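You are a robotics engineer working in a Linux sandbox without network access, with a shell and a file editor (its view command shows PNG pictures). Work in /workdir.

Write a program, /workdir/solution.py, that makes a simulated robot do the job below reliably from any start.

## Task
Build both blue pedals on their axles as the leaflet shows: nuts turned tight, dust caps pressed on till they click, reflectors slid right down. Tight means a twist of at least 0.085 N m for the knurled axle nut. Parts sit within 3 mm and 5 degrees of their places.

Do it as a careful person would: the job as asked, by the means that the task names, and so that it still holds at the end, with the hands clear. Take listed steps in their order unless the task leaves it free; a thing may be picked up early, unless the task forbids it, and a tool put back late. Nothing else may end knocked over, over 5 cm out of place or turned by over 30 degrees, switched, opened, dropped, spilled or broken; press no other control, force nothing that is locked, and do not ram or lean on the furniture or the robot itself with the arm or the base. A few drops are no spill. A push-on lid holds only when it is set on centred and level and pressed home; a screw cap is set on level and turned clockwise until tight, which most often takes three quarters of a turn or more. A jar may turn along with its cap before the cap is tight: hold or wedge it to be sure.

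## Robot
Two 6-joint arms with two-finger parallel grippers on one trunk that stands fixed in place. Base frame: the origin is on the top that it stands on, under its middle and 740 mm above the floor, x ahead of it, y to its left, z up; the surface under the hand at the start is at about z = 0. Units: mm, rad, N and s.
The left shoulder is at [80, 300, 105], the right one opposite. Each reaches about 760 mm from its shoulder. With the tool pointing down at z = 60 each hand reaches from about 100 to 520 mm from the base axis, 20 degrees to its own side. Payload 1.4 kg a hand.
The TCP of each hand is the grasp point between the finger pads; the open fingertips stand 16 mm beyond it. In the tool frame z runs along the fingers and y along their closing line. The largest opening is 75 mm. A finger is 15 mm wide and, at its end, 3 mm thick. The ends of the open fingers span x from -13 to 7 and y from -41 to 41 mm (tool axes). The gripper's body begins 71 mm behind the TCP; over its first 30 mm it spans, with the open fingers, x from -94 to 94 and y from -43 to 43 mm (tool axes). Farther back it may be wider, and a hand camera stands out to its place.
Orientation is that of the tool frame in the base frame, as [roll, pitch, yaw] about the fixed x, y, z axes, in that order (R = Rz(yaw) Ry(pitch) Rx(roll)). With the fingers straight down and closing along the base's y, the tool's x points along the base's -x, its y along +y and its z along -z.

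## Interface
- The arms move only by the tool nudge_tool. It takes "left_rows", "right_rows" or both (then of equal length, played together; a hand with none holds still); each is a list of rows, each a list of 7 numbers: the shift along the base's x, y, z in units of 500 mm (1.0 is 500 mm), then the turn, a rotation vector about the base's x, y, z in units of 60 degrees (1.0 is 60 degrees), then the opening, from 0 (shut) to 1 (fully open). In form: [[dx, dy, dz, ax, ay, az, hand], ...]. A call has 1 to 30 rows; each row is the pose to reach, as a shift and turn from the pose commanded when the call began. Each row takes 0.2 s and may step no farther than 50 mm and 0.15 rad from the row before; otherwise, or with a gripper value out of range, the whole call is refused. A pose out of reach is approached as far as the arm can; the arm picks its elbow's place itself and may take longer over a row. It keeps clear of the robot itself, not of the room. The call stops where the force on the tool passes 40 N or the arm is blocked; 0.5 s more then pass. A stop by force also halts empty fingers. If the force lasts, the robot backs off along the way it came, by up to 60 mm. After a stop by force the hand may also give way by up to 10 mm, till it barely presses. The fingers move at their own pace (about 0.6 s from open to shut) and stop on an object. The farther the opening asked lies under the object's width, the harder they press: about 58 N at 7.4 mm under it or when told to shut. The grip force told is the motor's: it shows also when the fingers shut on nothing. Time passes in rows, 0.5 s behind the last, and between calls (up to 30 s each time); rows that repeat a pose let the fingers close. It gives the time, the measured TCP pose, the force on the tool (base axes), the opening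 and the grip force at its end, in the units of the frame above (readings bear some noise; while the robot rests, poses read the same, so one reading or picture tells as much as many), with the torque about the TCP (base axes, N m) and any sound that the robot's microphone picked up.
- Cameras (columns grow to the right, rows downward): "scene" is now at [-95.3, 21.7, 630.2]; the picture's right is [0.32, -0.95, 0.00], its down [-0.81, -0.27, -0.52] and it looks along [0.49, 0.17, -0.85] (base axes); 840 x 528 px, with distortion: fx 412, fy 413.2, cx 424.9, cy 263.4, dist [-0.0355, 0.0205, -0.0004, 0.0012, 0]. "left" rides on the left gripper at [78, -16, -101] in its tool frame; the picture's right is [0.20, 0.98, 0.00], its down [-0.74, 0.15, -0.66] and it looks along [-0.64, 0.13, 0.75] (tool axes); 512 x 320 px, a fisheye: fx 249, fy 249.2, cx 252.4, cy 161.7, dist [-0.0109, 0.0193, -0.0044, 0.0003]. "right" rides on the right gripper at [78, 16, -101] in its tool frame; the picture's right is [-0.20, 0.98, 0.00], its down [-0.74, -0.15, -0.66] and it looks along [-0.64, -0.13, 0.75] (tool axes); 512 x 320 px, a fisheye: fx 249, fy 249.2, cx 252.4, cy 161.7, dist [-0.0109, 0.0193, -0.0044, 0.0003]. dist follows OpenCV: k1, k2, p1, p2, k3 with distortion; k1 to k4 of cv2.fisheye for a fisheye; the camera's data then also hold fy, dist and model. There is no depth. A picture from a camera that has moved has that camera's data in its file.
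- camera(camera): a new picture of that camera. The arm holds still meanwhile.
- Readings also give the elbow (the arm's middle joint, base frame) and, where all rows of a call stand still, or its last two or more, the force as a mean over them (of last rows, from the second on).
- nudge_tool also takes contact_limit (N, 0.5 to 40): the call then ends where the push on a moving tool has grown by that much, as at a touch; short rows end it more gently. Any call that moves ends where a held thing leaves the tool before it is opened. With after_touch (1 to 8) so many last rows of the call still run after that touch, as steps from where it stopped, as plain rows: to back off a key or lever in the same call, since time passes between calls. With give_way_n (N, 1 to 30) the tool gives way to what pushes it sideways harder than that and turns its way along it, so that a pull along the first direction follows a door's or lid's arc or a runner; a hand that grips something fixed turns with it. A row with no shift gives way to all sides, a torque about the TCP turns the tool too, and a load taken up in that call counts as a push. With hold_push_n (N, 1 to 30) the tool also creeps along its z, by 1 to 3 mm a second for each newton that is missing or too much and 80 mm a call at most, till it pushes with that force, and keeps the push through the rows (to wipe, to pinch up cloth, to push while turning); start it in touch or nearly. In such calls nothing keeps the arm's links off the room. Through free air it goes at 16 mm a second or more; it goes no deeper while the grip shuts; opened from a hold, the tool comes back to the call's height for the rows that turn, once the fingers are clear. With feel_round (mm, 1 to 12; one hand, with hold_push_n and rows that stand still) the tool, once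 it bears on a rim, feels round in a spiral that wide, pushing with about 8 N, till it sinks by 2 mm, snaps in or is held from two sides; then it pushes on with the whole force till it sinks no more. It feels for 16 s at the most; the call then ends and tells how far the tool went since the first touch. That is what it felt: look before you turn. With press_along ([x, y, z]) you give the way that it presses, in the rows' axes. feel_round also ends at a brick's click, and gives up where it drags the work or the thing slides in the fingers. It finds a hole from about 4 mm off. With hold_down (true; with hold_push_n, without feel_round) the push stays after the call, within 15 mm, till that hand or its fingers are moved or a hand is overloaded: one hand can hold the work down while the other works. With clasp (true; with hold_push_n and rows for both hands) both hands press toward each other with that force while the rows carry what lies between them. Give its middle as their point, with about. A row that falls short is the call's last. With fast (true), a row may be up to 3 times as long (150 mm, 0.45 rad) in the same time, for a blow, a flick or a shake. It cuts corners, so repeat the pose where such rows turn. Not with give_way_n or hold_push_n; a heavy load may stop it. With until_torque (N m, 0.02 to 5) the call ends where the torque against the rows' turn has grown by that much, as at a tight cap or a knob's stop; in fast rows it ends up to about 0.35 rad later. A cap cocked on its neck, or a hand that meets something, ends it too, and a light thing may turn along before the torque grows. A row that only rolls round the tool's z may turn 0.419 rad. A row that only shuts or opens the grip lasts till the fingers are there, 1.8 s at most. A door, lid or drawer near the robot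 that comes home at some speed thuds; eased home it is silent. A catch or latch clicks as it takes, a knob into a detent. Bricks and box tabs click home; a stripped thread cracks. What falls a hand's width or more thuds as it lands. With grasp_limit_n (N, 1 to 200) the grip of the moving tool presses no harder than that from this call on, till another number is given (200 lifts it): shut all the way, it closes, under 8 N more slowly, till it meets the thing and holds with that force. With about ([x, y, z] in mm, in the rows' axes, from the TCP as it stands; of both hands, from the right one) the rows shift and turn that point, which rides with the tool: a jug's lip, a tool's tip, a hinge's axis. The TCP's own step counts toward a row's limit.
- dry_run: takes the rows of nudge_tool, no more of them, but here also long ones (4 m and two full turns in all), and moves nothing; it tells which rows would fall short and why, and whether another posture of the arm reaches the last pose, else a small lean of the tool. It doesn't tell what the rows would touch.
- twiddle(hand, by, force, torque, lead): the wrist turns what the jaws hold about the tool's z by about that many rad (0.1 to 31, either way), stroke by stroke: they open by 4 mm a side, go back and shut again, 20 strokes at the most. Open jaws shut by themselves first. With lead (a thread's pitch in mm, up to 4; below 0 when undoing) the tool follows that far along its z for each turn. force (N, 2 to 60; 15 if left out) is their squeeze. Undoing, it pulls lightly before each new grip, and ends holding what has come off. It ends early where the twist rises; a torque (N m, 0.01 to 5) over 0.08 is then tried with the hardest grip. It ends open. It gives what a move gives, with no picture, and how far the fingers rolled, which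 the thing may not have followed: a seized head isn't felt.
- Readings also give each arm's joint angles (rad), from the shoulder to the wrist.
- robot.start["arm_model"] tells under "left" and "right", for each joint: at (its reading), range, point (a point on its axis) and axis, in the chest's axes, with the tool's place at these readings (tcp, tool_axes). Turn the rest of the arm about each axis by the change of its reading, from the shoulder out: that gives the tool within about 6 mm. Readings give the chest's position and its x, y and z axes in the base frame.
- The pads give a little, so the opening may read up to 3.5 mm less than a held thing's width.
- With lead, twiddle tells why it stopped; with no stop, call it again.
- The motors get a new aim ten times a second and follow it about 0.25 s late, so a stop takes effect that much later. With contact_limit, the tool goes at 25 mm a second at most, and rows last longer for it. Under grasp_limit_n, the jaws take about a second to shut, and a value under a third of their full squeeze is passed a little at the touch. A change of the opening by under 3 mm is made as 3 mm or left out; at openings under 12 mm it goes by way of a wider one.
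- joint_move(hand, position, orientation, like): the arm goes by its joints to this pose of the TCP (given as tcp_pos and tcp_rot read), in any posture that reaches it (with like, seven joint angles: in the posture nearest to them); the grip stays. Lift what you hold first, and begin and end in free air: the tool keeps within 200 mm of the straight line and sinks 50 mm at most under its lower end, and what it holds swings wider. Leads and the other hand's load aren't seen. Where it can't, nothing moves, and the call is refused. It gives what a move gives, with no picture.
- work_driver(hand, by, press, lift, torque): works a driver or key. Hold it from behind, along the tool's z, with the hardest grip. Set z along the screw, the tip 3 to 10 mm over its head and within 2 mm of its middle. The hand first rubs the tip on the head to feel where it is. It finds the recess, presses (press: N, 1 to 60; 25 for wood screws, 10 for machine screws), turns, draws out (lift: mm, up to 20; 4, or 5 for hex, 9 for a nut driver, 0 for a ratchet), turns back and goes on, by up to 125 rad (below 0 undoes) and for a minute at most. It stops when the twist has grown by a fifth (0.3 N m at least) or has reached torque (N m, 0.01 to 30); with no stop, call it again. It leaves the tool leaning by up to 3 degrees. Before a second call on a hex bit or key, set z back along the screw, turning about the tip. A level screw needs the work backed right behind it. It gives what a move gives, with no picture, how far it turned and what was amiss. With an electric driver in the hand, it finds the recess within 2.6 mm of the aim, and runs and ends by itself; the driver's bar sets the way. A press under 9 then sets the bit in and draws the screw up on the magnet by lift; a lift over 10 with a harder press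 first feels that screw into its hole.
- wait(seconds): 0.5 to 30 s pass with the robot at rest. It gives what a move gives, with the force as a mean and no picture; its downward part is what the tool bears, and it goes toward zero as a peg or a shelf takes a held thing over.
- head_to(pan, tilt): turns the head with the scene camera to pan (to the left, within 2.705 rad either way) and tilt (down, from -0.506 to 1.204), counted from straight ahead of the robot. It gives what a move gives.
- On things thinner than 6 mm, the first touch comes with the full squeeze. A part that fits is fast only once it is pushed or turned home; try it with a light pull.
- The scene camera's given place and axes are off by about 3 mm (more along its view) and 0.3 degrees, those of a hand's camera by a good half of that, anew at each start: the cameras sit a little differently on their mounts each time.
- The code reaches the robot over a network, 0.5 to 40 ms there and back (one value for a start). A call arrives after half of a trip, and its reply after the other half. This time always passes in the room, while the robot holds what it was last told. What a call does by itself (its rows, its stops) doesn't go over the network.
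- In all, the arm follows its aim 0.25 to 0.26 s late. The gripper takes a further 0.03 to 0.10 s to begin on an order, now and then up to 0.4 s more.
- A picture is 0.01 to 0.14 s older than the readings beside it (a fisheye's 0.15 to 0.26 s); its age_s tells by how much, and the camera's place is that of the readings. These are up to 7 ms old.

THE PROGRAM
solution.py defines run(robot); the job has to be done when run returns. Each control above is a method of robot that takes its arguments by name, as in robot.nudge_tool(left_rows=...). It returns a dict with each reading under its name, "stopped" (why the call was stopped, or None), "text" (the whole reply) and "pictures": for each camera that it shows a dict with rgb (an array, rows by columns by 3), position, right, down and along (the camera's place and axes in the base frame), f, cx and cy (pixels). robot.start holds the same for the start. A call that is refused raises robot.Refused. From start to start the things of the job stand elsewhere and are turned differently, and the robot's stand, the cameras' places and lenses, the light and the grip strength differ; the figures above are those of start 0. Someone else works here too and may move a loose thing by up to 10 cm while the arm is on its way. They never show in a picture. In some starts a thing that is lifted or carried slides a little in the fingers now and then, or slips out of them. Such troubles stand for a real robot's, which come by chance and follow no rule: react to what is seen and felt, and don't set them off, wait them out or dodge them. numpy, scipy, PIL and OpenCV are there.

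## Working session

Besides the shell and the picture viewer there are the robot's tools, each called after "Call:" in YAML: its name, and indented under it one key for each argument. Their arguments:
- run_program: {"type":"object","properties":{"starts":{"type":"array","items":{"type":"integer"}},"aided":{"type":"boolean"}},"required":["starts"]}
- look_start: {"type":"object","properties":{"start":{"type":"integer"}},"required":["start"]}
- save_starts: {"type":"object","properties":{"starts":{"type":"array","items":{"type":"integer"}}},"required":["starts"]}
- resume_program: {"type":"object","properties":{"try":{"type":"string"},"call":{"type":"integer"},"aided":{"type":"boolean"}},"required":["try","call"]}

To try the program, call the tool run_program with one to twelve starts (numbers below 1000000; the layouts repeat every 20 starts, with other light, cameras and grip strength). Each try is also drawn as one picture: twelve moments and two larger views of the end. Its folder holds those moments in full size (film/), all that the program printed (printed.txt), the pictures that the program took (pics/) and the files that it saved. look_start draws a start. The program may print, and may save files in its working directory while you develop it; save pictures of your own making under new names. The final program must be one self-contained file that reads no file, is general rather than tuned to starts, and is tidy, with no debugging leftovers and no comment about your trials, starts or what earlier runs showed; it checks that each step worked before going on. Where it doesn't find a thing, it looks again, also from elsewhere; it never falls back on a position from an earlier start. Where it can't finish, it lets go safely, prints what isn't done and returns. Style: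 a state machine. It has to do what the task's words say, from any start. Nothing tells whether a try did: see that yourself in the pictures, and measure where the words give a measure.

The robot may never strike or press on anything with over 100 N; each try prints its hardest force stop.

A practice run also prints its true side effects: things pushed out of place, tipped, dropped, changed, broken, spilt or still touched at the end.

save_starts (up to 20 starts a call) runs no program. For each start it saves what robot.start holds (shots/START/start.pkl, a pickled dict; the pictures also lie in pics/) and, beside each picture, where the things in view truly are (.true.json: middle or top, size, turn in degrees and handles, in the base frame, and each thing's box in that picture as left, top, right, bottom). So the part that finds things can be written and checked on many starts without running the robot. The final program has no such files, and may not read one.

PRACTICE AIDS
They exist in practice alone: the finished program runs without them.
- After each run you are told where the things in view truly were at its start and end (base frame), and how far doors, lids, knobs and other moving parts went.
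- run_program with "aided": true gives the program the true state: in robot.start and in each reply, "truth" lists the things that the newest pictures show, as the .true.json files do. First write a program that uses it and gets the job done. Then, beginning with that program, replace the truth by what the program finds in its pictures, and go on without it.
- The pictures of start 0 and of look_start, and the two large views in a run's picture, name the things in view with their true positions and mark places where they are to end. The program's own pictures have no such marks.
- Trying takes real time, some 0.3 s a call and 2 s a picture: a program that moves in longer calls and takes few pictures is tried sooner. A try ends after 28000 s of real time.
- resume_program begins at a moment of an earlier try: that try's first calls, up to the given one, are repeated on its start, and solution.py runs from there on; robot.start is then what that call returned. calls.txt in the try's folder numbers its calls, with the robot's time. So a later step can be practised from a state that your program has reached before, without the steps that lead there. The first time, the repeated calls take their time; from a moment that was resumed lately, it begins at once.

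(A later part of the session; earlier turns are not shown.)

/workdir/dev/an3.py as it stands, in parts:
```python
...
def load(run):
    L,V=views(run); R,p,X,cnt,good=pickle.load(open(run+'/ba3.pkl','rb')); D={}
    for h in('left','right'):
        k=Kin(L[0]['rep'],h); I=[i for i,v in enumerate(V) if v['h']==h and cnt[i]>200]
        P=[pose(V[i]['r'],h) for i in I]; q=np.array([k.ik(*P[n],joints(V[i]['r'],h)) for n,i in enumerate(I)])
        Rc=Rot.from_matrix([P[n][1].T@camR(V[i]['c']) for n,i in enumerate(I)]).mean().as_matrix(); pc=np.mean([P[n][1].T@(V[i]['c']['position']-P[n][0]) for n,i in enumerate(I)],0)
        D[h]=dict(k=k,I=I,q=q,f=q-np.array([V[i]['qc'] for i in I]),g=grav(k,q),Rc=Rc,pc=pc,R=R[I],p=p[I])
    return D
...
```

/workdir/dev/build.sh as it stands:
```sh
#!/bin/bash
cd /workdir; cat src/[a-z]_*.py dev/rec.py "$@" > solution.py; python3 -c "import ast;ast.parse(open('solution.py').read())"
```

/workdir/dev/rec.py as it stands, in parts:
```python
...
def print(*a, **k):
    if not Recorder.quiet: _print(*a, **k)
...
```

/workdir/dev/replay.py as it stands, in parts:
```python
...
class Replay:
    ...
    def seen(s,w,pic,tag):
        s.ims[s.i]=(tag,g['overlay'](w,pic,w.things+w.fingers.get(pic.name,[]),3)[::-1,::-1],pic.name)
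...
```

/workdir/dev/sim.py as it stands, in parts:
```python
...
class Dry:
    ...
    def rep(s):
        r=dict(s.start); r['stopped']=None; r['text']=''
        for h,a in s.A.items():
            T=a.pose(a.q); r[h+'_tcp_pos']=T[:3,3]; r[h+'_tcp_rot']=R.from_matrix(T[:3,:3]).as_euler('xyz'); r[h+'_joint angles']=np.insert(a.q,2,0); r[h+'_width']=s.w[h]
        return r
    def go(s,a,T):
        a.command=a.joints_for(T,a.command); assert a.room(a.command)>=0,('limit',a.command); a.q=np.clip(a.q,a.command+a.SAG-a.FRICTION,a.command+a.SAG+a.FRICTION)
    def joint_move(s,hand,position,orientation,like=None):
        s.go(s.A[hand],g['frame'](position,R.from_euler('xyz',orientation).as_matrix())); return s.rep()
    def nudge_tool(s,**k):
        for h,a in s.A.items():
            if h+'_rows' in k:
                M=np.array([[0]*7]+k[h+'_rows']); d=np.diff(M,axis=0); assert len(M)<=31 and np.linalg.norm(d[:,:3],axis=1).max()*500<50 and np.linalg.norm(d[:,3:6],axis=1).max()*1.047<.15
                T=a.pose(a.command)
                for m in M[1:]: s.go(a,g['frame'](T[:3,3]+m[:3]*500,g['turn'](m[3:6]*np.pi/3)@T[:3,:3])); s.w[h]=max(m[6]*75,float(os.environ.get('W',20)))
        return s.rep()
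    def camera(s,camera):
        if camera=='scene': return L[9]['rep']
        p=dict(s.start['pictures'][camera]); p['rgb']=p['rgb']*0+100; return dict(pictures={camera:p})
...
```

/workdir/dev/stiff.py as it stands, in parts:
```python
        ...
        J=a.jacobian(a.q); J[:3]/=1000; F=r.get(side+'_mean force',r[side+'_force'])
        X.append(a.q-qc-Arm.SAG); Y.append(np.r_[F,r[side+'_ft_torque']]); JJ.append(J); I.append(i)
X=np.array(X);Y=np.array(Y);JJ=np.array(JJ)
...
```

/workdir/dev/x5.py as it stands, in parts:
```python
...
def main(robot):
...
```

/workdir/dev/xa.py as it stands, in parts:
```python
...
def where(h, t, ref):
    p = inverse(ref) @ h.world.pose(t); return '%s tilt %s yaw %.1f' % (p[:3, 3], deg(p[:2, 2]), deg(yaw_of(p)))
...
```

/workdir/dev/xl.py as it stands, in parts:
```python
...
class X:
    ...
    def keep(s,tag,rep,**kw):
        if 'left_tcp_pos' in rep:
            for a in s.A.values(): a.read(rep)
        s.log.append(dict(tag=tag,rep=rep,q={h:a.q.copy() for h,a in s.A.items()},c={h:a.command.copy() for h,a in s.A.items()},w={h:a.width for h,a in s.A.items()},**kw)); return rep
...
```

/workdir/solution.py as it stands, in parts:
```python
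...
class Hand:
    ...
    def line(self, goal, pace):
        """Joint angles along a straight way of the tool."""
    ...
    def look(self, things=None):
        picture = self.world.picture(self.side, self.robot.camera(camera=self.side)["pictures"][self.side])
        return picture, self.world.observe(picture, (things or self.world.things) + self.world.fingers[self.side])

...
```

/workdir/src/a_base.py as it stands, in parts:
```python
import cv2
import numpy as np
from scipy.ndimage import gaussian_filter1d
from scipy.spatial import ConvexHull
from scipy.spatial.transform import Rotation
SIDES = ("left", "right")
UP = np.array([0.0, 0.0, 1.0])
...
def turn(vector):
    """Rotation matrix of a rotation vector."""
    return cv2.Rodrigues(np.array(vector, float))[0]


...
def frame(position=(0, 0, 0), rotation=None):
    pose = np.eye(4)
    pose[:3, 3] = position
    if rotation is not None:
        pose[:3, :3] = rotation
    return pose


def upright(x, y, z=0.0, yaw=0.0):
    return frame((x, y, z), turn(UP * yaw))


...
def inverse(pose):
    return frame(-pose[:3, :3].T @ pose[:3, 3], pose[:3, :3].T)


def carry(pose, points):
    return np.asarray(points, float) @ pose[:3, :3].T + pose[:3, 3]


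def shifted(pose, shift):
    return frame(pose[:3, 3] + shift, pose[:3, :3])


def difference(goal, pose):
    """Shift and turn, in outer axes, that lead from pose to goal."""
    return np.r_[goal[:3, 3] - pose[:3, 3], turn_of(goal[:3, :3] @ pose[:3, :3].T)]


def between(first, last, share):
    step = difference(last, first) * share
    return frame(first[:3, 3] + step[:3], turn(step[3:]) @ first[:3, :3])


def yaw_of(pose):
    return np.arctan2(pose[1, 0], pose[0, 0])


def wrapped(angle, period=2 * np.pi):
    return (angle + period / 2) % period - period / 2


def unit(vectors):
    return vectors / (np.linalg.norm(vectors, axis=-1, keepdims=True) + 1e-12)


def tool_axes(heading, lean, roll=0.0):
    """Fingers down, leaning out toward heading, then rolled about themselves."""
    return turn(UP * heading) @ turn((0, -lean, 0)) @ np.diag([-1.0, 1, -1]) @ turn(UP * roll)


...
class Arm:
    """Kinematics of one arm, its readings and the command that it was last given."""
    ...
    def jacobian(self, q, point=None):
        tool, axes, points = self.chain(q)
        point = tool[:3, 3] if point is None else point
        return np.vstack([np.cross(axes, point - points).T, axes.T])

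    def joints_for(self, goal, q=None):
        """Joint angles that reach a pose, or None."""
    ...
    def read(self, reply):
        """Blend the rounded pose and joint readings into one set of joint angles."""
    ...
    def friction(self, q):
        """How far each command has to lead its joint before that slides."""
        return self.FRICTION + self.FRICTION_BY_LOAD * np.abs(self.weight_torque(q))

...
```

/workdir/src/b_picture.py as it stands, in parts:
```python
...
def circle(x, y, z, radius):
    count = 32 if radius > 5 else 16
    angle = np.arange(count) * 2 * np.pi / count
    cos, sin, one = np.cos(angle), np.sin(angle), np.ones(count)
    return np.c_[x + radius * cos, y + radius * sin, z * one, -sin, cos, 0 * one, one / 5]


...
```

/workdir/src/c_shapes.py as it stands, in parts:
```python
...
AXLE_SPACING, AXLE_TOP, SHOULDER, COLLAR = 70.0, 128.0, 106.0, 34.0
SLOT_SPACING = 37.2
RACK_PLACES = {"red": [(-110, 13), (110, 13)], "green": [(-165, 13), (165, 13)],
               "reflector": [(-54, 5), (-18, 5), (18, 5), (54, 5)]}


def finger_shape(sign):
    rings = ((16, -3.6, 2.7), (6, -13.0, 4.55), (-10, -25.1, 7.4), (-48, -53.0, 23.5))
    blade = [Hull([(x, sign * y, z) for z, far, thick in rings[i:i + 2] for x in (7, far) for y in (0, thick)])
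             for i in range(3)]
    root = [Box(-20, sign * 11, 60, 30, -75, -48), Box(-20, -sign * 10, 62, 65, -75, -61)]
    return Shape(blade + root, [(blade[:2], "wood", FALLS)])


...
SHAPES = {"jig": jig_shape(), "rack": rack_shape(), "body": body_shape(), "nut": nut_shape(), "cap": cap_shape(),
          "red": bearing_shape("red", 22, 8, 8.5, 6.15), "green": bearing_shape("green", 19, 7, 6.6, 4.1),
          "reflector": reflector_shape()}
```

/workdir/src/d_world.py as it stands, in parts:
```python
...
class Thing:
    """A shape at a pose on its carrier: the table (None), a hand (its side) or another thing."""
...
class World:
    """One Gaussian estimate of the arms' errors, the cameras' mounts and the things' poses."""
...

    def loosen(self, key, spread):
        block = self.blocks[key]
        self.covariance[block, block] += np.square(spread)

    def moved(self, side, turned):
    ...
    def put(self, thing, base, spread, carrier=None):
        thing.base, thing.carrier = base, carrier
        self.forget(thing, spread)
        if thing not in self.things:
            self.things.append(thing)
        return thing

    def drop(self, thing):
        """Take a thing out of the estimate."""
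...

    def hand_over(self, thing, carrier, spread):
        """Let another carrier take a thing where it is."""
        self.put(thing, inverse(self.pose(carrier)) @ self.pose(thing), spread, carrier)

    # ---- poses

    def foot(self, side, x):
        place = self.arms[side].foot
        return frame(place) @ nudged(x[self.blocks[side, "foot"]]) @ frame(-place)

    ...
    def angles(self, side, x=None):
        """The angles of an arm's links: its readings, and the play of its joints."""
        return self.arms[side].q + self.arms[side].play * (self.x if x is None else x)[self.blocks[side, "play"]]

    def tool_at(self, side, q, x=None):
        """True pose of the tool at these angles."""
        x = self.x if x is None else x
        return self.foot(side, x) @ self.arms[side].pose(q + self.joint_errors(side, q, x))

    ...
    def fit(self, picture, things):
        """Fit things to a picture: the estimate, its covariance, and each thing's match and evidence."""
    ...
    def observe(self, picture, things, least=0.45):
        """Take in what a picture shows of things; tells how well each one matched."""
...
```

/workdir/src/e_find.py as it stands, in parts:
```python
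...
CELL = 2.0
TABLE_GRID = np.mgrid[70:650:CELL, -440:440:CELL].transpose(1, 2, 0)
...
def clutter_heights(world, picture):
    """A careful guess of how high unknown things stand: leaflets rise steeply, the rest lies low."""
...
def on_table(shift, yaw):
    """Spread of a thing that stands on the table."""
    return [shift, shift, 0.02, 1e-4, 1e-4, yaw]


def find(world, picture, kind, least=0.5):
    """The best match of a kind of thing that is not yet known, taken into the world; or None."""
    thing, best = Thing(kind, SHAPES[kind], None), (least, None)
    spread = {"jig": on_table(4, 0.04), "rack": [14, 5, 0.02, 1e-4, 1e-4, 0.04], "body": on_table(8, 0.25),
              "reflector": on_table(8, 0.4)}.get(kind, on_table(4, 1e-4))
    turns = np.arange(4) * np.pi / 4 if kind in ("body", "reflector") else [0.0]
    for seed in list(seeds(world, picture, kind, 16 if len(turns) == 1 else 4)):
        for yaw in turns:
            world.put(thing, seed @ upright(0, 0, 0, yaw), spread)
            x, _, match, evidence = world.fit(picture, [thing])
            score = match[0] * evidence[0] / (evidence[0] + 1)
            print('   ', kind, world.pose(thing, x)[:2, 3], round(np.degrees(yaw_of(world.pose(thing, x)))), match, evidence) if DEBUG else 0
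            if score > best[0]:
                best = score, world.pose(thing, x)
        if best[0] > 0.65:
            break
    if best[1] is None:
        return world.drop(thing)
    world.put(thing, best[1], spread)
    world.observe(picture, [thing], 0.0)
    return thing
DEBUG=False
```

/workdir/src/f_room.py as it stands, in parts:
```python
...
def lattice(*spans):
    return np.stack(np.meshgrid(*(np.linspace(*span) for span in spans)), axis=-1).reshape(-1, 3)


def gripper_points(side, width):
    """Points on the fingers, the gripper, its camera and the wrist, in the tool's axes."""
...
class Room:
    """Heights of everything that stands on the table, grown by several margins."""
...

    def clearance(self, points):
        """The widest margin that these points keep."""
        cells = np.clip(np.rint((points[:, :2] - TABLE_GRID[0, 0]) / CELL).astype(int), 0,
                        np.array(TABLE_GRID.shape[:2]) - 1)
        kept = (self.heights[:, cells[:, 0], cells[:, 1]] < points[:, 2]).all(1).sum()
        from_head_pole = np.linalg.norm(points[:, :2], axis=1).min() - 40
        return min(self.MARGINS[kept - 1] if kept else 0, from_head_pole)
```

```bash
cd /workdir; python3 - <<'E'
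s=open('src/d_world.py').read()
s=s.replace('''    def loosen(self, key, spread):
        block = self.blocks[key]
        self.covariance[block, block] += np.square(spread)
''','''    def loosen(self, key, spread, about=np.eye(4)):
        """Allow for an unknown shift and turn, along and about the axes of a frame on the thing."""
        axes, block = about[:3, :3], self.blocks[key]
        modes = np.block([[axes, np.cross(about[:3, 3], axes.T).T], [np.zeros((3, 3)), axes]]) * spread
        self.covariance[np.ix_(block, block)] += modes @ modes.T
''')
s=s.replace('''    def hand_over(self, thing, carrier, spread):
        """Let another carrier take a thing where it is."""
        self.put(thing, inverse(self.pose(carrier)) @ self.pose(thing), spread, carrier)

''','')
s+='''
    def seek(self, picture, thing, spread, about=np.eye(4), gain=0.0, least=0.45):
        """Take a thing as shifted, if it then matches the picture better by gain; tells how well it does."""
        covariance, before = self.covariance.copy(), self.fit(picture, [thing])[2][0]
        self.loosen(thing, spread, about)
        x, loosened, match, evidence = self.fit(picture, [thing])
        if match[0] > max(least, before + gain) and evidence[0] > 2:
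            self.x, self.covariance = x, loosened
            return match[0]
        self.covariance = covariance
        return before
'''
open('src/d_world.py','w').write(s)
s=open('src/e_find.py').read()
s=s.replace("            print('   ', kind, world.pose(thing, x)[:2, 3], round(np.degrees(yaw_of(world.pose(thing, x)))), match, evidence) if DEBUG else 0\n","").replace("DEBUG=False\n","")
open('src/e_find.py','w').write(s)
s=open('src/f_room.py').read()
s=s.replace('''    def clearance(self, points):
        """The widest margin that these points keep."""
        cells = np.clip(np.rint((points[:, :2] - TABLE_GRID[0, 0]) / CELL).astype(int), 0,
                        np.array(TABLE_GRID.shape[:2]) - 1)
        kept = (self.heights[:, cells[:, 0], cells[:, 1]] < points[:, 2]).all(1).sum()
''','''    def gaps(self, points):
        """For each margin, how far the points stay above what is under them."""
        cells = np.clip(np.rint((points[:, :2] - TABLE_GRID[0, 0]) / CELL).astype(int), 0,
                        np.array(TABLE_GRID.shape[:2]) - 1)
        return (points[:, 2] - self.heights[:, cells[:, 0], cells[:, 1]]).min(1)

    def clearance(self, points):
        """The widest margin that these points keep."""
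        kept = (self.gaps(points) > 0).sum()
''')
open('src/f_room.py','w').write(s)
E
cat > src/g_hand.py <<'E'


# ---------------------------------------------------------------- moving a hand

class Trouble(Exception):
    """A step did not go as planned."""


class Hand:
    """Moves one arm to true poses, making up for the friction and play of its soft joints."""

    DOWNWARD = np.array([1, 1, 1, -1, 1, 1])

    def __init__(self, robot, world, side):
        self.robot, self.world, self.side, self.arm = robot, world, side, world.arms[side]
        self.extra_lead = np.array([-Arm.BACKLASH, Arm.BACKLASH])
        self.in_step = False
        self.held = None

    @property
    def pose(self):
        return self.world.pose(self.side)

    @property
    def q(self):
        return self.world.angles(self.side)

    @property
    def own(self):
        """Pose of the held thing in the tool's axes."""
        return inverse(self.pose) @ self.world.pose(self.held)

    def joints(self, pose, seed=None):
        q = self.world.joints_for(self.side, pose, self.q if seed is None else seed)
        if self.arm.room(q) < 0.005:
            raise Trouble("a pose is out of reach")
        return q

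    def outlook(self, outward, reach, height, lean, roll=0):
        """Joint angles for a place about the arm's foot; degrees count away from the other arm."""
        heading, roll = np.radians([outward, roll]) * (1 if self.side == "left" else -1)
        place = carry(upright(*self.arm.foot[:2], 0, heading), (reach, 0, height))
        return self.arm.joints_for(frame(place, tool_axes(heading, np.radians(lean), roll)))

    def points(self, width=None):
        """Points of the gripper and of what it holds, in the tool's axes."""
        points = gripper_points(self.side, self.arm.width if width is None else width)
        if self.held:
            edges = np.vstack([solid.edges[::3, :3] for solid in self.held.shape.solids])
            points = np.vstack([points, carry(self.own, edges)])
        return points

    # ---- commands

    def leading(self, q, ways=0.0):
        """The command that draws each joint to q from one side, or lets it rest there."""
        low, high = self.extra_lead
        command = q - Arm.SAG + (high + low) / 2 + ways * (self.arm.friction(q) + (high - low) / 2)
        return np.clip(command, self.arm.limits[:, 0] + 0.003, self.arm.limits[:, 1] - 0.003)

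    def learn(self, goal, ways):
        """Lead further next time where a sliding joint fell short."""
        short = np.clip(goal - self.q, -0.008, 0.008) * np.abs(ways)
        self.extra_lead[np.int32(ways > 0), range(6)] += short / 5

    def send(self, commands, opening=None, **options):
        """Play joint commands as rows."""
        arm, steps, last = self.arm, [], self.arm.command
        arm.opening = arm.opening if opening is None else opening
        for command in commands:
            step = difference(arm.pose(command), arm.pose(last))
            count = int(max(np.linalg.norm(step[:3]) / 32, np.linalg.norm(step[3:]) / 0.11,
                            np.abs(command - last).max() / 0.13)) + 1
            steps += list(np.linspace(last, command, count + 1)[1:])
            last = command
        for first in range(0, len(steps), 30):
            part = steps[first:first + 30]
            rows = arm.rows(part, [arm.opening] * len(part))
            reply = self.robot.nudge_tool(**{self.side + "_rows": rows}, **options)
            self.world.read(self.side, reply, part)
            if reply["stopped"]:
                arm.command, self.in_step = self.leading(arm.q), False
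                raise Trouble(reply["stopped"])
            arm.command = part[-1]
        return reply

    def get_in_step(self, q):
        """Give the arm an absolute command, so that the rows count from a known one."""
        told = self.arm.pose(q)
        reply = self.robot.joint_move(hand=self.side, position=told[:3, 3].tolist(),
                                      orientation=Rotation.from_matrix(told[:3, :3]).as_euler("xyz").tolist(),
                                      like=np.insert(q, 2, 0.0).tolist())
        self.world.read(self.side, reply)
        self.arm.command, self.in_step = q, True

    def follow(self, path, opening=None, rest=3):
        """Draw the joints along a path; tells the reply and the way that each joint went last."""
        place, ways, commands = self.q, np.zeros(6), []
        for index, q in enumerate(path):
            ahead = path[min(index + 2, len(path) - 1)] - place
            wanted = np.sign(np.where(np.abs(q - place) > 0.002, q - place, ahead * (np.abs(ahead) > 0.002)))
            ways = np.where(wanted != 0, wanted, ways)
            if not commands:
                commands.append(self.leading(place, 0.85 * ways))
            place = np.where(ways != 0, q, place)
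            commands.append(self.leading(place, ways))
        return self.send(commands + commands[-1:] * rest, opening), ways

    # ---- moves

    def through(self, poses):
        """Move the tool through poses that lie close together."""
        path = [self.q]
        for pose in poses:
            path.append(self.joints(pose, path[-1]))
        return self.follow(path[1:])[0]

    def glide(self, goal, pace=4.0):
        """Move the tool straight to a pose."""
        first = self.pose
        step = difference(goal, first)
        count = int(max(np.linalg.norm(step[:3]), 150 * np.linalg.norm(step[3:])) / pace) + 1
        return self.through([between(first, goal, share) for share in np.linspace(0, 1, count + 1)[1:]])

    def lifted(self, q, rise):
        """Joint angles with the tool higher up: straight above if the arm can, else by its shoulder."""
        tool = self.arm.pose(q)
        higher = self.arm.joints_for(shifted(tool, UP * rise), q)
        if self.arm.room(higher) > min(0.05, self.arm.room(q) - 0.01):
            return higher
        return q - np.eye(6)[1] * rise / max(np.linalg.norm((tool[:3, 3] - self.arm.foot)[:2]), 200)

    def rise(self, least=0.0):
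        """Draw the tool and what it holds up out of whatever is round them."""
        gap = Room(self.world).gaps(carry(self.pose, self.points()))[2]
        rises = np.linspace(0, max(least, 8 - gap), int(max(least, 8 - gap) / 6) + 2)[1:]
        if rises[-1] > 0:
            self.follow([self.lifted(self.q, rise) for rise in rises])

    def travel(self, goal, opening=None):
        """Go to joint angles over everything between, and over where a pedal body might have been put."""
        room, start = Room(self.world), self.q
        points = np.vstack([self.points(), self.points(opening)])

        def placed(q):
            return carry(self.world.tool_at(self.side, q), points)

        shares = np.linspace(0, 1, int(np.abs(goal - start).max() / 0.03) + 2)
        ends = [min(room.clearance(placed(q)), 16) for q in (start, goal)]
        needed = np.interp(shares, (0, 0.15, 0.85, 1), (ends[0], 16, 16, ends[1]))
        for height in range(90, 280, 15):
            first, last = (self.lifted(q, max(0, height - placed(q)[:, 2].min())) for q in (start, goal))
            if all(room.clearance(placed(first + (last - first) * share)) >= least
                   for share, least in zip(shares, needed)):
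                break
        else:
            raise Trouble("no free way")
        corners = [start, first, last, goal]
        legs = [(one, other) for one, other in zip(corners, corners[1:]) if np.abs(other - one).max() > 1e-3]
        path = [q for one, other in legs for q in np.linspace(one, other, int(np.abs(other - one).max() / 0.07) + 2)[1:]]
        ways = self.follow(path or [goal], opening)[1]
        if legs:
            self.learn(goal, ways * (np.abs(goal - legs[-1][0]) > 0.03))

    def park(self):
        parked = self.outlook(20, 270, 215, 18)
        if np.abs(parked - self.q).max() > 0.08:
            self.travel(parked)

    def settle(self, goal, within, point=(0, 0, 10), tries=8):
        """Come down to a pose, each joint from its side, till a point of the tool is where it should be."""
        q, ways = self.joints(goal), self.DOWNWARD
        for attempt in range(tries):
            back, end = q - 0.012 * ways, self.leading(q, ways)
            self.send([self.leading(back, -ways)] * 2 + list(np.linspace(self.leading(back, ways), end, 4)) + [end] * 3)
            self.learn(q, ways)
            miss = carry(self.pose, point) - carry(goal, point)
            if np.linalg.norm(miss * (1, 1, 0.4)) < within * (1 + attempt / tries):
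                break

    def press(self, goal, force):
        """Push the held thing straight down where it stands, by bending each joint as that force would."""
        q = self.joints(goal)
        levers = self.arm.jacobian(q, carry(self.arm.pose(q), self.own[:3, 3]))[2] / 1000
        command = self.leading(q, self.DOWNWARD * [0, 1, 1, 1, 0, 0]) - force * levers / Arm.STIFFNESS
        return self.send(list(np.linspace(self.arm.command, command, 4)[1:]) + [command] * 3)

    def relax(self):
        """Stop pushing."""
        self.send(list(np.linspace(self.arm.command, self.leading(self.q), 6)[1:]) + [self.leading(self.q)])
        self.send([self.leading(self.q)] * 2)

    def shut(self, force):
        self.send([self.leading(self.q)] * 7, 0, grasp_limit_n=force)

    def open(self, width):
        self.send([self.leading(self.q)] * 4, width)

    def snapshot(self):
        return self.world.picture(self.side, self.robot.camera(camera=self.side)["pictures"][self.side])

    def look(self, without=None):
        """Take a picture, and take in what it shows of the known things."""
        picture = self.snapshot()
        things = [thing for thing in self.world.things if thing is not without]
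        self.world.observe(picture, things + self.world.fingers[self.side])
        return picture
E
cat > src/h_plan.py <<'E'


# ---------------------------------------------------------------- choosing a hand and a grip

# kind: height of the fingertips above its foot, and its width between the fingers
GRIPS = {"red": (-1.5, 22.0), "green": (1.0, 19.0), "body": (66.5, 26.3), "nut": (2.0, 18.0), "cap": (6.0, 27.0),
         "reflector": (53.0, 7.0)}
FINGER_ROOM = 14.0
LEANS = np.radians([12, 18, 24, 30, 36])
HEADINGS = np.radians(np.arange(-180, 180, 15))
OBLONG = ("body", "reflector")

Transfer = namedtuple("Transfer", "cost thing seat hand lean first last")


def level(pose):
    return upright(*pose[:3, 3], yaw_of(pose))


class Seat:
    """A place for one part, with the heights of its foot where it enters, is let go and comes to rest."""

    def __init__(self, world, kind, carrier, base, heights):
        self.world, self.kind, self.carrier, self.base = world, kind, carrier, base
        self.entry, self.low, self.home = heights
        self.part, self.done = None, False

    def pose(self, height):
        pose = level(self.world.pose(self.carrier) @ self.base)
        pose[2, 3] = height
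        return pose

    def place_of(self, thing):
        """Where the foot of a thing is: across the seat, and its height."""
        return carry(inverse(self.pose(0)), self.world.pose(thing)[:3, 3])


def grip_pose(kind, heading, lean):
    """The tool, leaning toward heading, on a thing that stands at the origin."""
    axes = tool_axes(heading, lean)
    tip = carry(upright(0, 0, 0, heading), (4.8 * lean - 5, 0, GRIPS[kind][0]))
    return frame(tip - axes @ (7, 0, 16), axes)


def stance_cost(hand, room, poses, width):
    """How awkward it is for a hand to take these poses, one after the other."""
    points, q, cost = gripper_points(hand.side, width), None, 0.0
    for pose in poses:
        q = hand.world.joints_for(hand.side, pose, q)
        spare = hand.arm.room(q)
        clearance = room.clearance(carry(pose, points)) if spare > 0.06 else 0
        if clearance <= 0:
            return np.inf
        cost = max(cost, 0.06 / spare + 1.5 / clearance + 0.5 * q[5] ** 2 + 0.3 * max(0, 0.9 - q[2]) ** 2)
    return cost


def outward(hand, pose):
    """Heading from the arm's foot to a pose, counted from that pose's own axes."""
    return np.arctan2(*(pose[:3, 3] - hand.arm.foot)[1::-1]) - yaw_of(pose)


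def stances(hand, room, kind, pose, rises, lean):
    """Cost of each heading, counted from the thing's own axes, for gripping it at a pose and above."""
    costs = np.full(len(HEADINGS), np.inf)
    for index, heading in enumerate(HEADINGS):
        across_faces = abs(wrapped(heading - np.pi / 2, np.pi)) < 1e-6
        if abs(wrapped(heading - outward(hand, pose))) < 1.75 and (kind != "reflector" or across_faces):
            tool = level(pose) @ grip_pose(kind, heading, lean)
            costs[index] = stance_cost(hand, room, [shifted(tool, UP * rise) for rise in rises],
                                       GRIPS[kind][1] + FINGER_ROOM)
    return costs


def transfers(hands, things, seats):
    """The easiest transfer of each thing to each seat."""
    world, kind = hands[0].world, things[0].kind
    rooms, empty = {thing: Room(world, [thing]) for thing in things}, Room(world, things)
    hover = SHAPES[kind].height - GRIPS[kind][0] + 25
    turned = (np.abs(wrapped(HEADINGS[:, None] - HEADINGS, np.pi)) > 1e-6) & (kind in OBLONG)
    best = {pair: Transfer(np.inf, *pair, None, 0, 0, 0) for pair in product(things, seats)}
    for hand, lean in product(hands, LEANS):
        ends = {seat: stances(hand, empty, kind, seat.pose(seat.entry), (15, max(seat.low - seat.entry, -60)), lean)
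                for seat in seats}
        for thing in things:
            starts = stances(hand, rooms[thing], kind, world.pose(thing), (0, hover), lean)
            for seat in seats:
                costs = np.where(turned, np.inf, starts[:, None] + ends[seat]) + 2 * lean
                first, last = np.unravel_index(costs.argmin(), costs.shape)
                if costs.min() < best[thing, seat].cost:
                    best[thing, seat] = Transfer(costs.min(), thing, seat, hand, lean, HEADINGS[first], HEADINGS[last])
    return best


def next_transfer(hands, things, seats):
    """The easiest transfer in the easiest way of sharing the things out among the seats."""
    best = transfers(hands, things, seats)
    costs = np.array([[min(best[thing, seat].cost, 100) for seat in seats] for thing in things])
    return min((best[things[row], seats[column]] for row, column in zip(*linear_sum_assignment(costs))),
               key=lambda transfer: transfer.cost)


def stopover(hands, thing, seat):
    """A transfer to a free spot of the table that both arms reach, turned as the seat is."""
    world, size = hands[0].world, np.abs(thing.shape.corners[:, :2]).max()
    room = Room(world, [thing])
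    spots = [(x, y) for x, y in lattice((130, 340, 8), (-150, 150, 11), (0, 0, 1))[:, :2]
             if room.gaps(circle(x, y, 0, size + 5)[:, :3])[4] > -17 and room.gaps(np.array([[x, y, 0]]))[5] > -27]
    for x, y in sorted(spots, key=lambda spot: np.hypot(spot[0] - 220, spot[1]))[:6]:
        spot = Seat(world, thing.kind, None, upright(x, y, 0, yaw_of(seat.pose(0))), (0, 0, 0))
        transfer = transfers(hands, [thing], [spot])[thing, spot]
        if np.isfinite(transfer.cost):
            return transfer
    raise Trouble("no hand can take the " + thing.kind)


def best_turning(hands, seat):
    """Hand, lean and headings for the longest easy clockwise stroke on the nut of a seat."""
    room, pose, best = Room(seat.world, [seat.part]), seat.pose(seat.home), (0.0,)
    for hand, lean in product(hands, LEANS):
        sides = []
        for step in np.radians([5, -5]):
            heading = outward(hand, pose)
            for _ in range(12):
                tool = pose @ grip_pose("nut", heading + step, lean)
                if stance_cost(hand, room, [tool, shifted(tool, UP * 22)], GRIPS["nut"][1] + FINGER_ROOM) > 2.6:
                    break
                heading += step
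            sides.append(heading)
        merit = sides[0] - sides[1] - 1.5 * lean + 1
        if sides[0] - sides[1] > 0.5 and merit > best[0]:
            best = merit, hand, lean, *sides
    if not best[0]:
        raise Trouble("no hand can turn the nut")
    return best[1:]
E
sed -i 's/^import cv2$/from collections import namedtuple\nfrom itertools import product\n\nimport cv2/; s/^from scipy.spatial import ConvexHull/from scipy.optimize import linear_sum_assignment\nfrom scipy.spatial import ConvexHull/' src/a_base.py; head -12 src/a_base.py
```

```text
from collections import namedtuple
from itertools import product

import cv2
import numpy as np
from scipy.ndimage import gaussian_filter1d
from scipy.optimize import linear_sum_assignment
from scipy.spatial import ConvexHull
from scipy.spatial.transform import Rotation

SIDES = ("left", "right")
UP = np.array([0.0, 0.0, 1.0])
```

```bash
cd /workdir; python3 - <<'E'
s=open('src/d_world.py').read()
s=s[:s.index("    def seek(self")]+'''    def seek(self, picture, thing, spread, about=np.eye(4), gain=0.08, least=0.42):
        """Fit one thing, as shifted if it then matches better by gain; tells how well it matches."""
        kept = self.covariance.copy()
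        x, covariance, match, _ = self.fit(picture, [thing])
        self.loosen(thing, spread, about)
        other = self.fit(picture, [thing])
        if other[2][0] > max(least, match[0] + gain) and other[3][0] > 2:
            x, covariance, match, _ = other
        self.x, self.covariance = (x, covariance) if match[0] > least else (self.x, kept)
        return match[0]
'''
open('src/d_world.py','w').write(s)
s=open('src/g_hand.py').read()
s=s.replace('''        tool = self.arm.pose(q)
        higher = self.arm.joints_for(shifted(tool, UP * rise), q)
''','''        tool = self.world.tool_at(self.side, q)
        higher = self.world.joints_for(self.side, shifted(tool, UP * rise), q)
''')
s=s.replace('''        self.held = None

''','''        self.held = None
        self.sounds = []

''',1)
s=s.replace('''            self.world.read(self.side, reply, part)
''','''            self.world.read(self.side, reply, part)
            self.sounds.append(str(reply.get("heard")))
''')
s=s.replace('''    def snapshot(self):
        return self.world.picture(self.side, self.robot.camera(camera=self.side)["pictures"][self.side])

''','''    def take(self, thing):
        """From now on a thing rides between the pads, square to them."""
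        own = inverse(self.pose) @ self.world.pose(thing)
        axes = turn(np.cross(own[:3, 2], unit(own[:3, 2] * (1, 0, 1)))) @ own[:3, :3]
        if thing.kind == "reflector":
            axes = turn(np.cross(axes[:, 0], (0, np.sign(axes[1, 0]), 0))) @ axes
        pinched = UP * (GRIPS[thing.kind][0] + 3)
        self.world.put(thing, frame(carry(own, pinched) * (1, 0, 1) - axes @ pinched, axes), [0, 0, 0, 0, 0, 0.02], self.side)
        self.held = thing
        self.world.loosen(thing, [0.7, 0.15, 0.4, 0.003, 0.012, 0.003], self.pads)

    # ---- looking

''')
s=s.replace('''        picture = self.snapshot()
''','''        picture = self.world.picture(self.side, self.robot.camera(camera=self.side)["pictures"][self.side])
''')
s=s.replace('''    def joints(self, pose, seed=None):''','''    @property
    def pads(self):
        """The middle of the pads in the held thing's axes."""
        return inverse(self.own) @ frame((2, 0, 12))

    @property
    def grips(self):
        """Whether the fingers are as far apart as the held thing is wide."""
        return self.held is not None and -4.5 < self.arm.width - GRIPS[self.held.kind][1] < 2

    def joints(self, pose, seed=None):''')
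s+='''
    def watch(self):
        """Look, and see whether the held thing has slid."""
        if not self.grips:
            raise Trouble("the " + self.held.kind + " has slipped out")
        picture = self.look(self.held)
        return self.world.seek(picture, self.held, [2.0, 0.1, 2.0, 0.003, 0.08, 0.02], self.pads)
'''
open('src/g_hand.py','w').write(s)
s=open('src/h_plan.py').read()
g=s[s.index("# kind: height of the fingertips"):s.index("FINGER_ROOM")]
s=s.replace(g,"")
s=s.replace('''        self.part, self.done = None, False
''','''        self.part, self.fastened = None, kind not in ("nut", "cap")
''')
s=s.replace('''        return carry(inverse(self.pose(0)), self.world.pose(thing)[:3, 3])
''','''        return carry(inverse(self.pose(0)), self.world.pose(thing)[:3, 3])

    def holds(self, thing):
        """Whether a thing rests in the seat; a nut may still be at the start of its thread."""
        pose = inverse(self.pose(0)) @ self.world.pose(thing)
        top = {"nut": self.low + 1.5, "green": self.home + 2.8}.get(self.kind, self.home + 2)
        square = self.kind not in OBLONG or abs(wrapped(yaw_of(pose), np.pi)) < 0.12
        return np.linalg.norm(pose[:2, 3]) < 2.5 and pose[2, 3] < top and pose[2, 2] > 0.995 and square
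''')
open('src/h_plan.py','w').write(s)
s=open('src/c_shapes.py').read()
s=s.replace('''

def finger_shape''','\n'+g+'''
def finger_shape''',1).replace('(54, 5)]}\n\n#','(54, 5)]}\n#').replace('''"reflector": (53.0, 7.0)}

def''','''"reflector": (53.0, 7.0)}


def''')
open('src/c_shapes.py','w').write(s)
E
cat > src/i_job.py <<'E'


# ---------------------------------------------------------------- the job

# In the leaflet's order; kind: heights of its foot where it meets its seat, is let go, and belongs
STEPS = {"red": (AXLE_TOP, 62, COLLAR), "body": (AXLE_TOP, 37, 37), "green": (AXLE_TOP, 114, 112.7),
         "nut": (AXLE_TOP, 126, 120), "cap": (131, 116.5, 115), "reflector": (101, 49, 48.5)}
STOCK = {"body": 2, "jig": 1, "rack": 1, "cap": 2, "nut": 2, "red": 2, "green": 2, "reflector": 4}
OUTLOOKS = ((-25, 290, 210, 15, -25), (-45, 340, 200, 15, 35), (-55, 300, 205, 12, -40))
AIMS = ((0, 0), (0, 0), (0, 1), (0, -1), (1, 0), (-1, 0))
PITCH = 1.0
TIGHT = 0.085
PATIENCE = 30


class Job:
    """The state machine: each state is a method that returns the next one."""

    def __init__(self, robot):
        self.robot, self.world = robot, World(robot.start)
        self.hands = [Hand(robot, self.world, side) for side in SIDES]
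        self.hand, self.move, self.origin = self.hands[0], None, None
        self.steps, self.seats = list(STEPS), {}
        self.calibrated = False
        self.tries = self.setbacks = 0

    def run(self):
        state = self.unfold
        while state:
            try:
                state = state()
            except (Trouble, self.robot.Refused) as trouble:
                print("%s: %s" % (state.__name__, trouble))
                self.setbacks += 1
                state = self.recover if self.setbacks < PATIENCE else None if state == self.finish else self.finish

    # ---- helpers

    def known(self, kind):
        return [thing for thing in self.world.things if thing.kind == kind]

    def loose(self, kind):
        return [thing for thing in self.known(kind) if all(seat.part is not thing for seat in self.seats.get(kind, []))]

    def missing(self):
        """The kinds that the present step lacks."""
        return [kind for kind in ["jig"] + self.steps[:1] if len(self.known(kind)) < STOCK[kind]]

    def seats_for(self, kind):
        if kind not in self.seats:
            carriers, spacing = self.known("jig"), AXLE_SPACING
            if kind == "reflector":
                carriers, spacing = [seat.part for seat in self.seats["body"]], SLOT_SPACING
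            self.seats[kind] = [Seat(self.world, kind, carrier, upright(x, 0), STEPS[kind])
                                for carrier in carriers for x in (-spacing, spacing)]
        return self.seats[kind]

    def work_with(self, hand):
        for other in self.hands:
            if other is not hand:
                self.hand = other
                other.park()
        self.hand = hand

    def head_picture(self, pan):
        self.robot.head_to(pan=pan, tilt=1.0)
        self.robot.wait(seconds=0.5)
        return self.world.picture("scene", self.robot.camera(camera="scene")["pictures"]["scene"])

    def take_stock(self, picture):
        """Find what is not yet known; the rack is taken as full until a hand sees otherwise."""
        world = self.world
        for kind, count in STOCK.items():
            while len(self.known(kind)) < count and (thing := find(world, picture, kind)):
                for part, places in RACK_PLACES.items() if kind == "rack" else ():
                    for x, z in places:
                        world.put(Thing(part, SHAPES[part], None), upright(x, 0, z), [0.4, 0.4, 0.02, 1e-3, 1e-3, 0.02], thing)

    def gripping(self, rise):
        """Pose of the tool on or above the thing to be fetched."""
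        move = self.move
        return shifted(level(self.world.pose(move.thing)) @ grip_pose(move.thing.kind, move.first, move.lean), UP * rise)

    def holding(self, height):
        """Pose of the tool that puts the held thing's foot at a height of its seat."""
        tool = inverse(self.hand.own)
        spin = self.move.last + np.pi / 2 - np.arctan2(tool[1, 1], tool[0, 1])
        if self.move.thing.kind in OBLONG:
            spin = np.round(spin / np.pi) * np.pi
        aim = AIMS[self.tries % len(AIMS)] if height > self.move.seat.entry - 8 else (0, 0)
        return self.move.seat.pose(height) @ upright(*aim, 0, spin) @ tool

    def height(self):
        return self.world.pose(self.move.thing)[2, 3]

    def confirm(self, thing, spread):
        """See a thing with the hand's camera, or strike it out."""
        if self.world.seek(self.hand.look(thing), thing, spread) < 0.42:
            self.world.drop(thing)
            raise Trouble("the " + thing.kind + " is not where it was")

    # ---- getting to know the room

    def unfold(self):
        for self.hand in self.hands:
            self.hand.get_in_step(self.hand.outlook(0, 330, 165, 12))
            self.hand.follow([self.hand.outlook(0, 290, 215, 18), self.hand.outlook(20, 270, 215, 18)])
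        return self.survey

    def survey(self):
        """Look over the table from the head."""
        world = self.world
        for self.hand in self.hands:
            self.hand.park()
        picture = self.head_picture(0.0)
        world.observe(picture, world.things)
        for thing in [thing for thing in world.things if thing.carrier is None and thing.kind in STEPS]:
            if world.seek(picture, thing, on_table(3, 0.1)) < 0.3:
                world.drop(thing)
        world.clutter = clutter_heights(world, picture)
        self.take_stock(picture)
        world.clutter = clutter_heights(world, picture)
        return self.search if self.missing() else self.choose

    def search(self):
        """Look again from other places for what is missing."""
        for pan in (0.5, -0.5):
            if self.missing():
                self.take_stock(self.head_picture(pan))
        for hand, outlook in product(self.hands, OUTLOOKS):
            if self.missing():
                self.work_with(hand)
                hand.travel(hand.outlook(*outlook))
                self.take_stock(hand.look())
        if self.missing():
            raise Trouble("can't find the " + self.missing()[0])
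        return self.choose

    def calibrate(self):
        """Learn each arm's errors from views of the known things."""
        for hand, outlook in product(self.hands, OUTLOOKS):
            self.work_with(hand)
            hand.travel(hand.outlook(*outlook))
            hand.look()
        self.calibrated = True
        return self.choose

    # ---- one part

    def choose(self):
        """Decide what the leaflet asks for next."""
        if not self.calibrated:
            return self.calibrate
        if not self.steps:
            return self.finish
        kind = self.steps[0]
        seats = self.seats_for(kind)
        for seat in seats:
            if seat.part is None and (kind != "cap" or seat.fastened):
                seat.part = next((thing for thing in self.loose(kind) if seat.holds(thing)), None)
            if seat.part and not seat.fastened:
                self.move = Transfer(0, seat.part, seat, *best_turning(self.hands, seat))
                return self.tighten
        empty = [seat for seat in seats if seat.part is None]
        if not empty:
            self.steps.pop(0)
            return self.choose
        if not self.loose(kind):
            return self.survey
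        self.move = next_transfer(self.hands, self.loose(kind), empty)
        if np.isinf(self.move.cost):
            self.move = stopover(self.hands, self.move.thing, self.move.seat)
        return self.approach

    def approach(self):
        """Bring the open fingers just above the thing."""
        hand, thing = self.move.hand, self.move.thing
        tips, width = GRIPS[thing.kind]
        self.work_with(hand)
        hand.travel(hand.joints(self.gripping(thing.shape.height - tips + 25),
                                self.world.joints_for(hand.side, self.gripping(0))), width + FINGER_ROOM)
        self.confirm(thing, on_table(3, 0.1))
        hand.settle(self.gripping(thing.shape.height - tips + 5), 0.7)
        self.confirm(thing, on_table(2, 0.05))
        return self.grasp

    def grasp(self):
        hand, thing = self.hand, self.move.thing
        for _ in range(2):
            hand.glide(self.gripping(0))
            short = hand.pose[2, 3] - self.gripping(0)[2, 3]
            if short < 1.0:
                break
        if short > 2.5:
            raise Trouble("the fingers met something")
        hand.shut(200)
        hand.take(thing)
        hand.watch()
        hand.rise(20)
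        hand.watch()
        self.tries = 0
        return self.bring

    def bring(self):
        hand, entry = self.hand, self.move.seat.entry
        hand.travel(hand.joints(self.holding(entry + 15), self.world.joints_for(hand.side, self.holding(entry))))
        hand.watch()
        return self.align

    def align(self):
        """Hold the thing just over its seat, till the camera sees it in line."""
        hand, entry = self.hand, self.move.seat.entry
        for _ in range(4):
            foot = hand.own[:3, 3]
            hand.settle(self.holding(entry + 4), 0.4, foot)
            hand.watch()
            miss = self.world.pose(hand.held)[:3, 3] - (self.holding(entry + 4) @ hand.own)[:3, 3]
            if np.linalg.norm(miss[:2]) < 0.55:
                break
        return self.insert

    def insert(self):
        """Slide the thing down in stages, pushing a little harder where it catches."""
        seat, self.hand.sounds = self.move.seat, []
        first = max(seat.entry - 7, seat.low)
        for height in np.linspace(first, seat.low, int(np.ceil((first - seat.low) / 22)) + 1):
            for push in (0, 8, 20):
                self.hand.glide(self.holding(height - push), 3)
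                if self.height() < height + 3:
                    break
            else:
                raise Trouble("the " + seat.kind + " catches at a height of %.0f mm" % self.height())
        return self.release if seat.kind in ("red", "green") or seat.carrier is None else self.press_home

    def press_home(self):
        """Press the thing onto its stop; a cap, till it clicks."""
        hand, seat = self.hand, self.move.seat
        for force in range(6, 43, 4) if seat.kind == "cap" else (4, 8):
            clicked = any("snap" in sound or "click" in sound for sound in hand.sounds)
            hand.press(self.holding(self.height()), force)
            if clicked or np.linalg.norm(seat.place_of(hand.held)[:2]) > 3 + force / 8:
                break
        hand.relax()
        if seat.kind == "cap":
            seat.fastened = any("snap" in sound or "click" in sound for sound in hand.sounds)
            if not seat.fastened:
                raise Trouble("the cap has not clicked")
        else:
            hand.watch()
            if self.height() > seat.low + 1.5:
                raise Trouble("the " + seat.kind + " is not down")
        return self.release

    def release(self):
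        hand, world, thing, seat = self.hand, self.world, self.move.thing, self.move.seat
        tips, width = GRIPS[thing.kind]
        rest = seat.low if thing.kind == "nut" else seat.home
        rise = max(seat.entry + 13, rest + thing.shape.height + 20) - self.height() - tips
        place = upright(*seat.pose(rest)[:3, 3], yaw_of(world.pose(thing)))
        hand.open(width + FINGER_ROOM)
        hand.held = None
        world.put(thing, inverse(world.pose(seat.carrier)) @ place, [0.3, 0.3, 1.0, 0.005, 0.005, 0.03], seat.carrier)
        hand.rise(rise)
        return self.check

    def check(self):
        """See where the thing has come to rest."""
        self.confirm(self.move.thing, [0.7, 0.7, 10, 0.03, 0.03, 0.05])
        return self.choose

    # ---- the nut

    def tighten(self):
        """Run the nut down stroke by stroke, till it has twice withstood more than the asked twist."""
        _, nut, seat, hand, lean, first, last = self.move
        world, width = self.world, GRIPS["nut"][1] + 10
        headings = np.linspace(first, last, int((first - last) / 0.09) + 2)
        turns = (first - last) / (2 * np.pi)

        def tool(heading, rise=0.0):
            return seat.pose(self.height() + rise) @ grip_pose("nut", heading, lean)

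        def stroke(force=None):
            if force:
                hand.shut(force)
            twist = hand.through([tool(heading) for heading in headings[1:]])[hand.side + "_ft_torque"][2]
            hand.open(width)
            hand.through([tool(heading) for heading in headings[-2::-1]])
            return twist

        self.work_with(hand)
        hand.travel(hand.joints(tool(first, 22), world.joints_for(hand.side, tool(first))), width)
        self.confirm(nut, [0.3, 0.3, 2, 0, 0, 0])
        hand.settle(tool(first, 13), 0.7)
        hand.glide(tool(first))
        idle, start, firm, at_home = np.mean([stroke() for _ in range(3)]), self.height(), 0, 0
        for count in range(int(((start - seat.home) / PITCH + 3) / turns)):
            if count % 3 == 0:
                world.loosen(nut, [0, 0, 0.5, 0, 0, 0])
                self.confirm(nut, [0.3, 0.3, 2, 0, 0, 0])
                if count * turns > 2 and self.height() > max(start - PITCH, seat.home + 1.5):
                    raise Trouble("the nut does not run down")
            near = self.height() < seat.home + 1.5
            at_home += self.height() < seat.home + 0.8
            firm = firm + 1 if stroke(min(40 + 2 * at_home, 60) if near else 25) - idle > TIGHT + 0.02 else 0
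            if firm >= 2 and near:
                seat.fastened = True
                hand.rise(20)
                return self.choose
            if self.height() > seat.home + turns * PITCH and not firm:
                nut.base = shifted(nut.base, -UP * turns * PITCH)
        raise Trouble("the nut does not get tight")

    # ---- when something goes wrong, and the end

    def recover(self):
        """Get the hand free; then try the seat again, or look where things are now."""
        hand = self.hand
        if hand.held and not hand.grips:
            self.world.drop(hand.held)
            hand.held = None
        if not hand.held:
            hand.open(min(hand.arm.width + FINGER_ROOM, 75) if hand.arm.grip > 5 else hand.arm.opening)
        hand.rise(10)
        if not hand.in_step:
            hand.get_in_step(hand.leading(hand.lifted(hand.q, 10)))
        self.tries += 1
        return self.bring if hand.held else self.survey

    def finish(self):
        """Take both hands clear, and tell what is left."""
        for self.hand in self.hands:
            self.hand.park()
        print("Not done: " + ", ".join(self.steps) if self.steps else "Both pedals are built.")
        return None


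def run(robot):
    Job(robot).run()
E
cat > dev/rec.py <<'E'


import pickle, time
np.set_printoptions(precision=1, suppress=True, linewidth=200)
rad = np.radians; deg = np.degrees
PREFIX = None
_print = print
def print(*a, **k):
    if not Recorder.quiet: _print(*a, **k)
class Recorder:
    quiet = False; me = None
    def __init__(s, robot):
        s.r = robot; s.Refused = getattr(robot, 'Refused', ValueError); Recorder.me = s
        s.prefix = pickle.load(open('/workdir/runs/%s/log.pkl' % PREFIX[0], 'rb'))[:PREFIX[1] + 1] if PREFIX and type(robot).__name__ != 'Replay' else []
        s.start = s.prefix[0][2] if s.prefix else robot.start; s.log = [('start', {}, s.start)]; Recorder.quiet = bool(s.prefix); s.notes = []
    def __getattr__(s, name):
        def f(**k):
            if len(s.log) < len(s.prefix):
                assert s.prefix[len(s.log)][0] == name, ('prefix diverges', len(s.log)); rep = s.prefix[len(s.log)][2]
            else: rep = getattr(s.r, name)(**k)
            s.log.append((name, k, rep)); Recorder.quiet = len(s.log) < len(s.prefix)
            if rep.get('heard') or rep.get('stopped'): note('   !!', rep.get('heard'), rep.get('stopped'))
            return rep
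        return f
def note(*a):
    r = Recorder.me; line = '#%d ' % (len(r.log) - 1) + ' '.join(str(v) for v in a); r.notes.append(line)
    if type(r.r).__name__ in ('Replay', 'Dry'): print(line)
NAMES = {'large red bearing': 'red', 'small green bearing': 'green', 'pedal body': 'body', 'pedal reflector': 'reflector', 'knurled axle nut': 'nut', 'pedal dust cap': 'cap'}
def true_of(w, t):
    T = [u for u in Recorder.me.log[-1][2].get('truth', []) if NAMES.get(u['name']) == t.kind]
    if not T or t not in w.things: return ''
    p = w.pose(t); c = carry(p, (0, 0, {'red': 4, 'green': 3.5, 'body': 39, 'nut': 5.5, 'cap': 10.5, 'reflector': 32}[t.kind]))
    u = min(T, key=lambda u: np.linalg.norm(u['centre'] - c))
    return 'true-est %s tilt %s est %.1f' % (u['centre'] - c, u.get('tilt'), deg(np.arccos(min(1, p[2, 2]))))
def _wrap_state(name):
    f = getattr(Job, name)
    def g(s):
        m = s.move
        note('==', name, '' if m is None or name not in ('approach', 'tighten') else '%s %s cost %.1f lean %.0f %.0f %.0f from %s' % (m.thing.kind, m.hand.side, m.cost, deg(m.lean), deg(m.first), deg(m.last), s.world.pose(m.thing)[:3, 3]))
        try: return f(s)
        except Exception as e: note('   XX', repr(e)); raise
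    g.__name__ = name; setattr(Job, name, g)
for _n in 'unfold survey search calibrate approach grasp bring align insert press_home release check tighten recover finish'.split(): _wrap_state(_n)
_seek = World.seek
def seek(w, pic, t, *a, **k):
    b = w.pose(t); m = _seek(w, pic, t, *a, **k); d = difference(w.pose(t), b)
    note('   seek', t.kind, '%.2f' % m, 'at', w.pose(t)[:3, 3], 'moved', d[:3], deg(d[3:]), true_of(w, t))
    if type(Recorder.me.r).__name__ == 'Replay': Recorder.me.r.seen(w, pic, t.kind)
    return m
World.seek = seek
_glide = Hand.glide
def glide(h, goal, *a):
    r = _glide(h, goal, *a); note('   glide to z %.1f miss' % goal[2, 3], -difference(goal, h.pose)[:3], 'F', r[h.side + '_force'], 'w', h.arm.width); return r
Hand.glide = glide
_press = Hand.press
def press(h, goal, force):
    r = _press(h, goal, force); note('   press', force, h.world.pose(h.held)[:3, 3], 'F', r[h.side + '_force']); return r
Hand.press = press
_open = Hand.open
def hopen(h, width):
    r = Recorder.me.log[-1][2]; note('   open', r.get(h.side + '_ft_torque'), 'grip', h.arm.grip, h.arm.width); return _open(h, width)
Hand.open = hopen
_run = run
def run(robot):
    r = Recorder(robot); t0 = time.time(); c0 = time.process_time()
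    try: main(r) if 'main' in globals() else _run(r)
    finally:
        if type(robot).__name__ not in ('Replay', 'Dry'):
            pickle.dump(r.log, open('log.pkl', 'wb')); open('notes.txt', 'w').write('\n'.join(r.notes) + '\n'); print('real %.0f s, cpu %.0f s' % (time.time() - t0, time.process_time() - c0))
E
cat > dev/dry.py <<'E'
World.seek = lambda *a, **k: 0.9
World.observe = lambda w, p, T, least=.45, f=World.observe: f(w, p, T, least) if p.name == 'scene' else {}
Hand.grips = property(lambda s: s.held is not None)
def _p(h, goal, force): h.sounds.append('snap')
Hand.press = _p
_th = Hand.through
def th(h, poses):
    r = dict(_th(h, poses)); r[h.side + '_ft_torque'] = [0, 0, 0.3 if h.arm.opening == 0 else 0]; r[h.side + '_ft_torque'][2] *= any(t.kind == 'nut' and 100 < h.world.pose(t)[2, 3] < 121 and np.linalg.norm(h.world.pose(t)[:2, 3] - h.pose[:2, 3]) < 30 for t in h.world.things); return r
Hand.through = th
E
export OMP_NUM_THREADS=1 OPENBLAS_NUM_THREADS=1; sed -i 's/a.q=np.clip(a.q,a.command+a.SAG-a.FRICTION,a.command+a.SAG+a.FRICTION)/a.q=np.clip(a.q,a.command+a.SAG-a.friction(a.q),a.command+a.SAG+a.friction(a.q))/' dev/sim.py; dev/build.sh dev/dry.py && time python3 dev/sim.py 0 > /tmp/dry.txt; grep -vE "open|glide|== (grasp|bring|align|insert|release|check|press)" /tmp/dry.txt | head -60
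```

```text
Still running in the background as job /tmp/bash_jobs.1000/622cbacf1ea4 (pid 4903).
```

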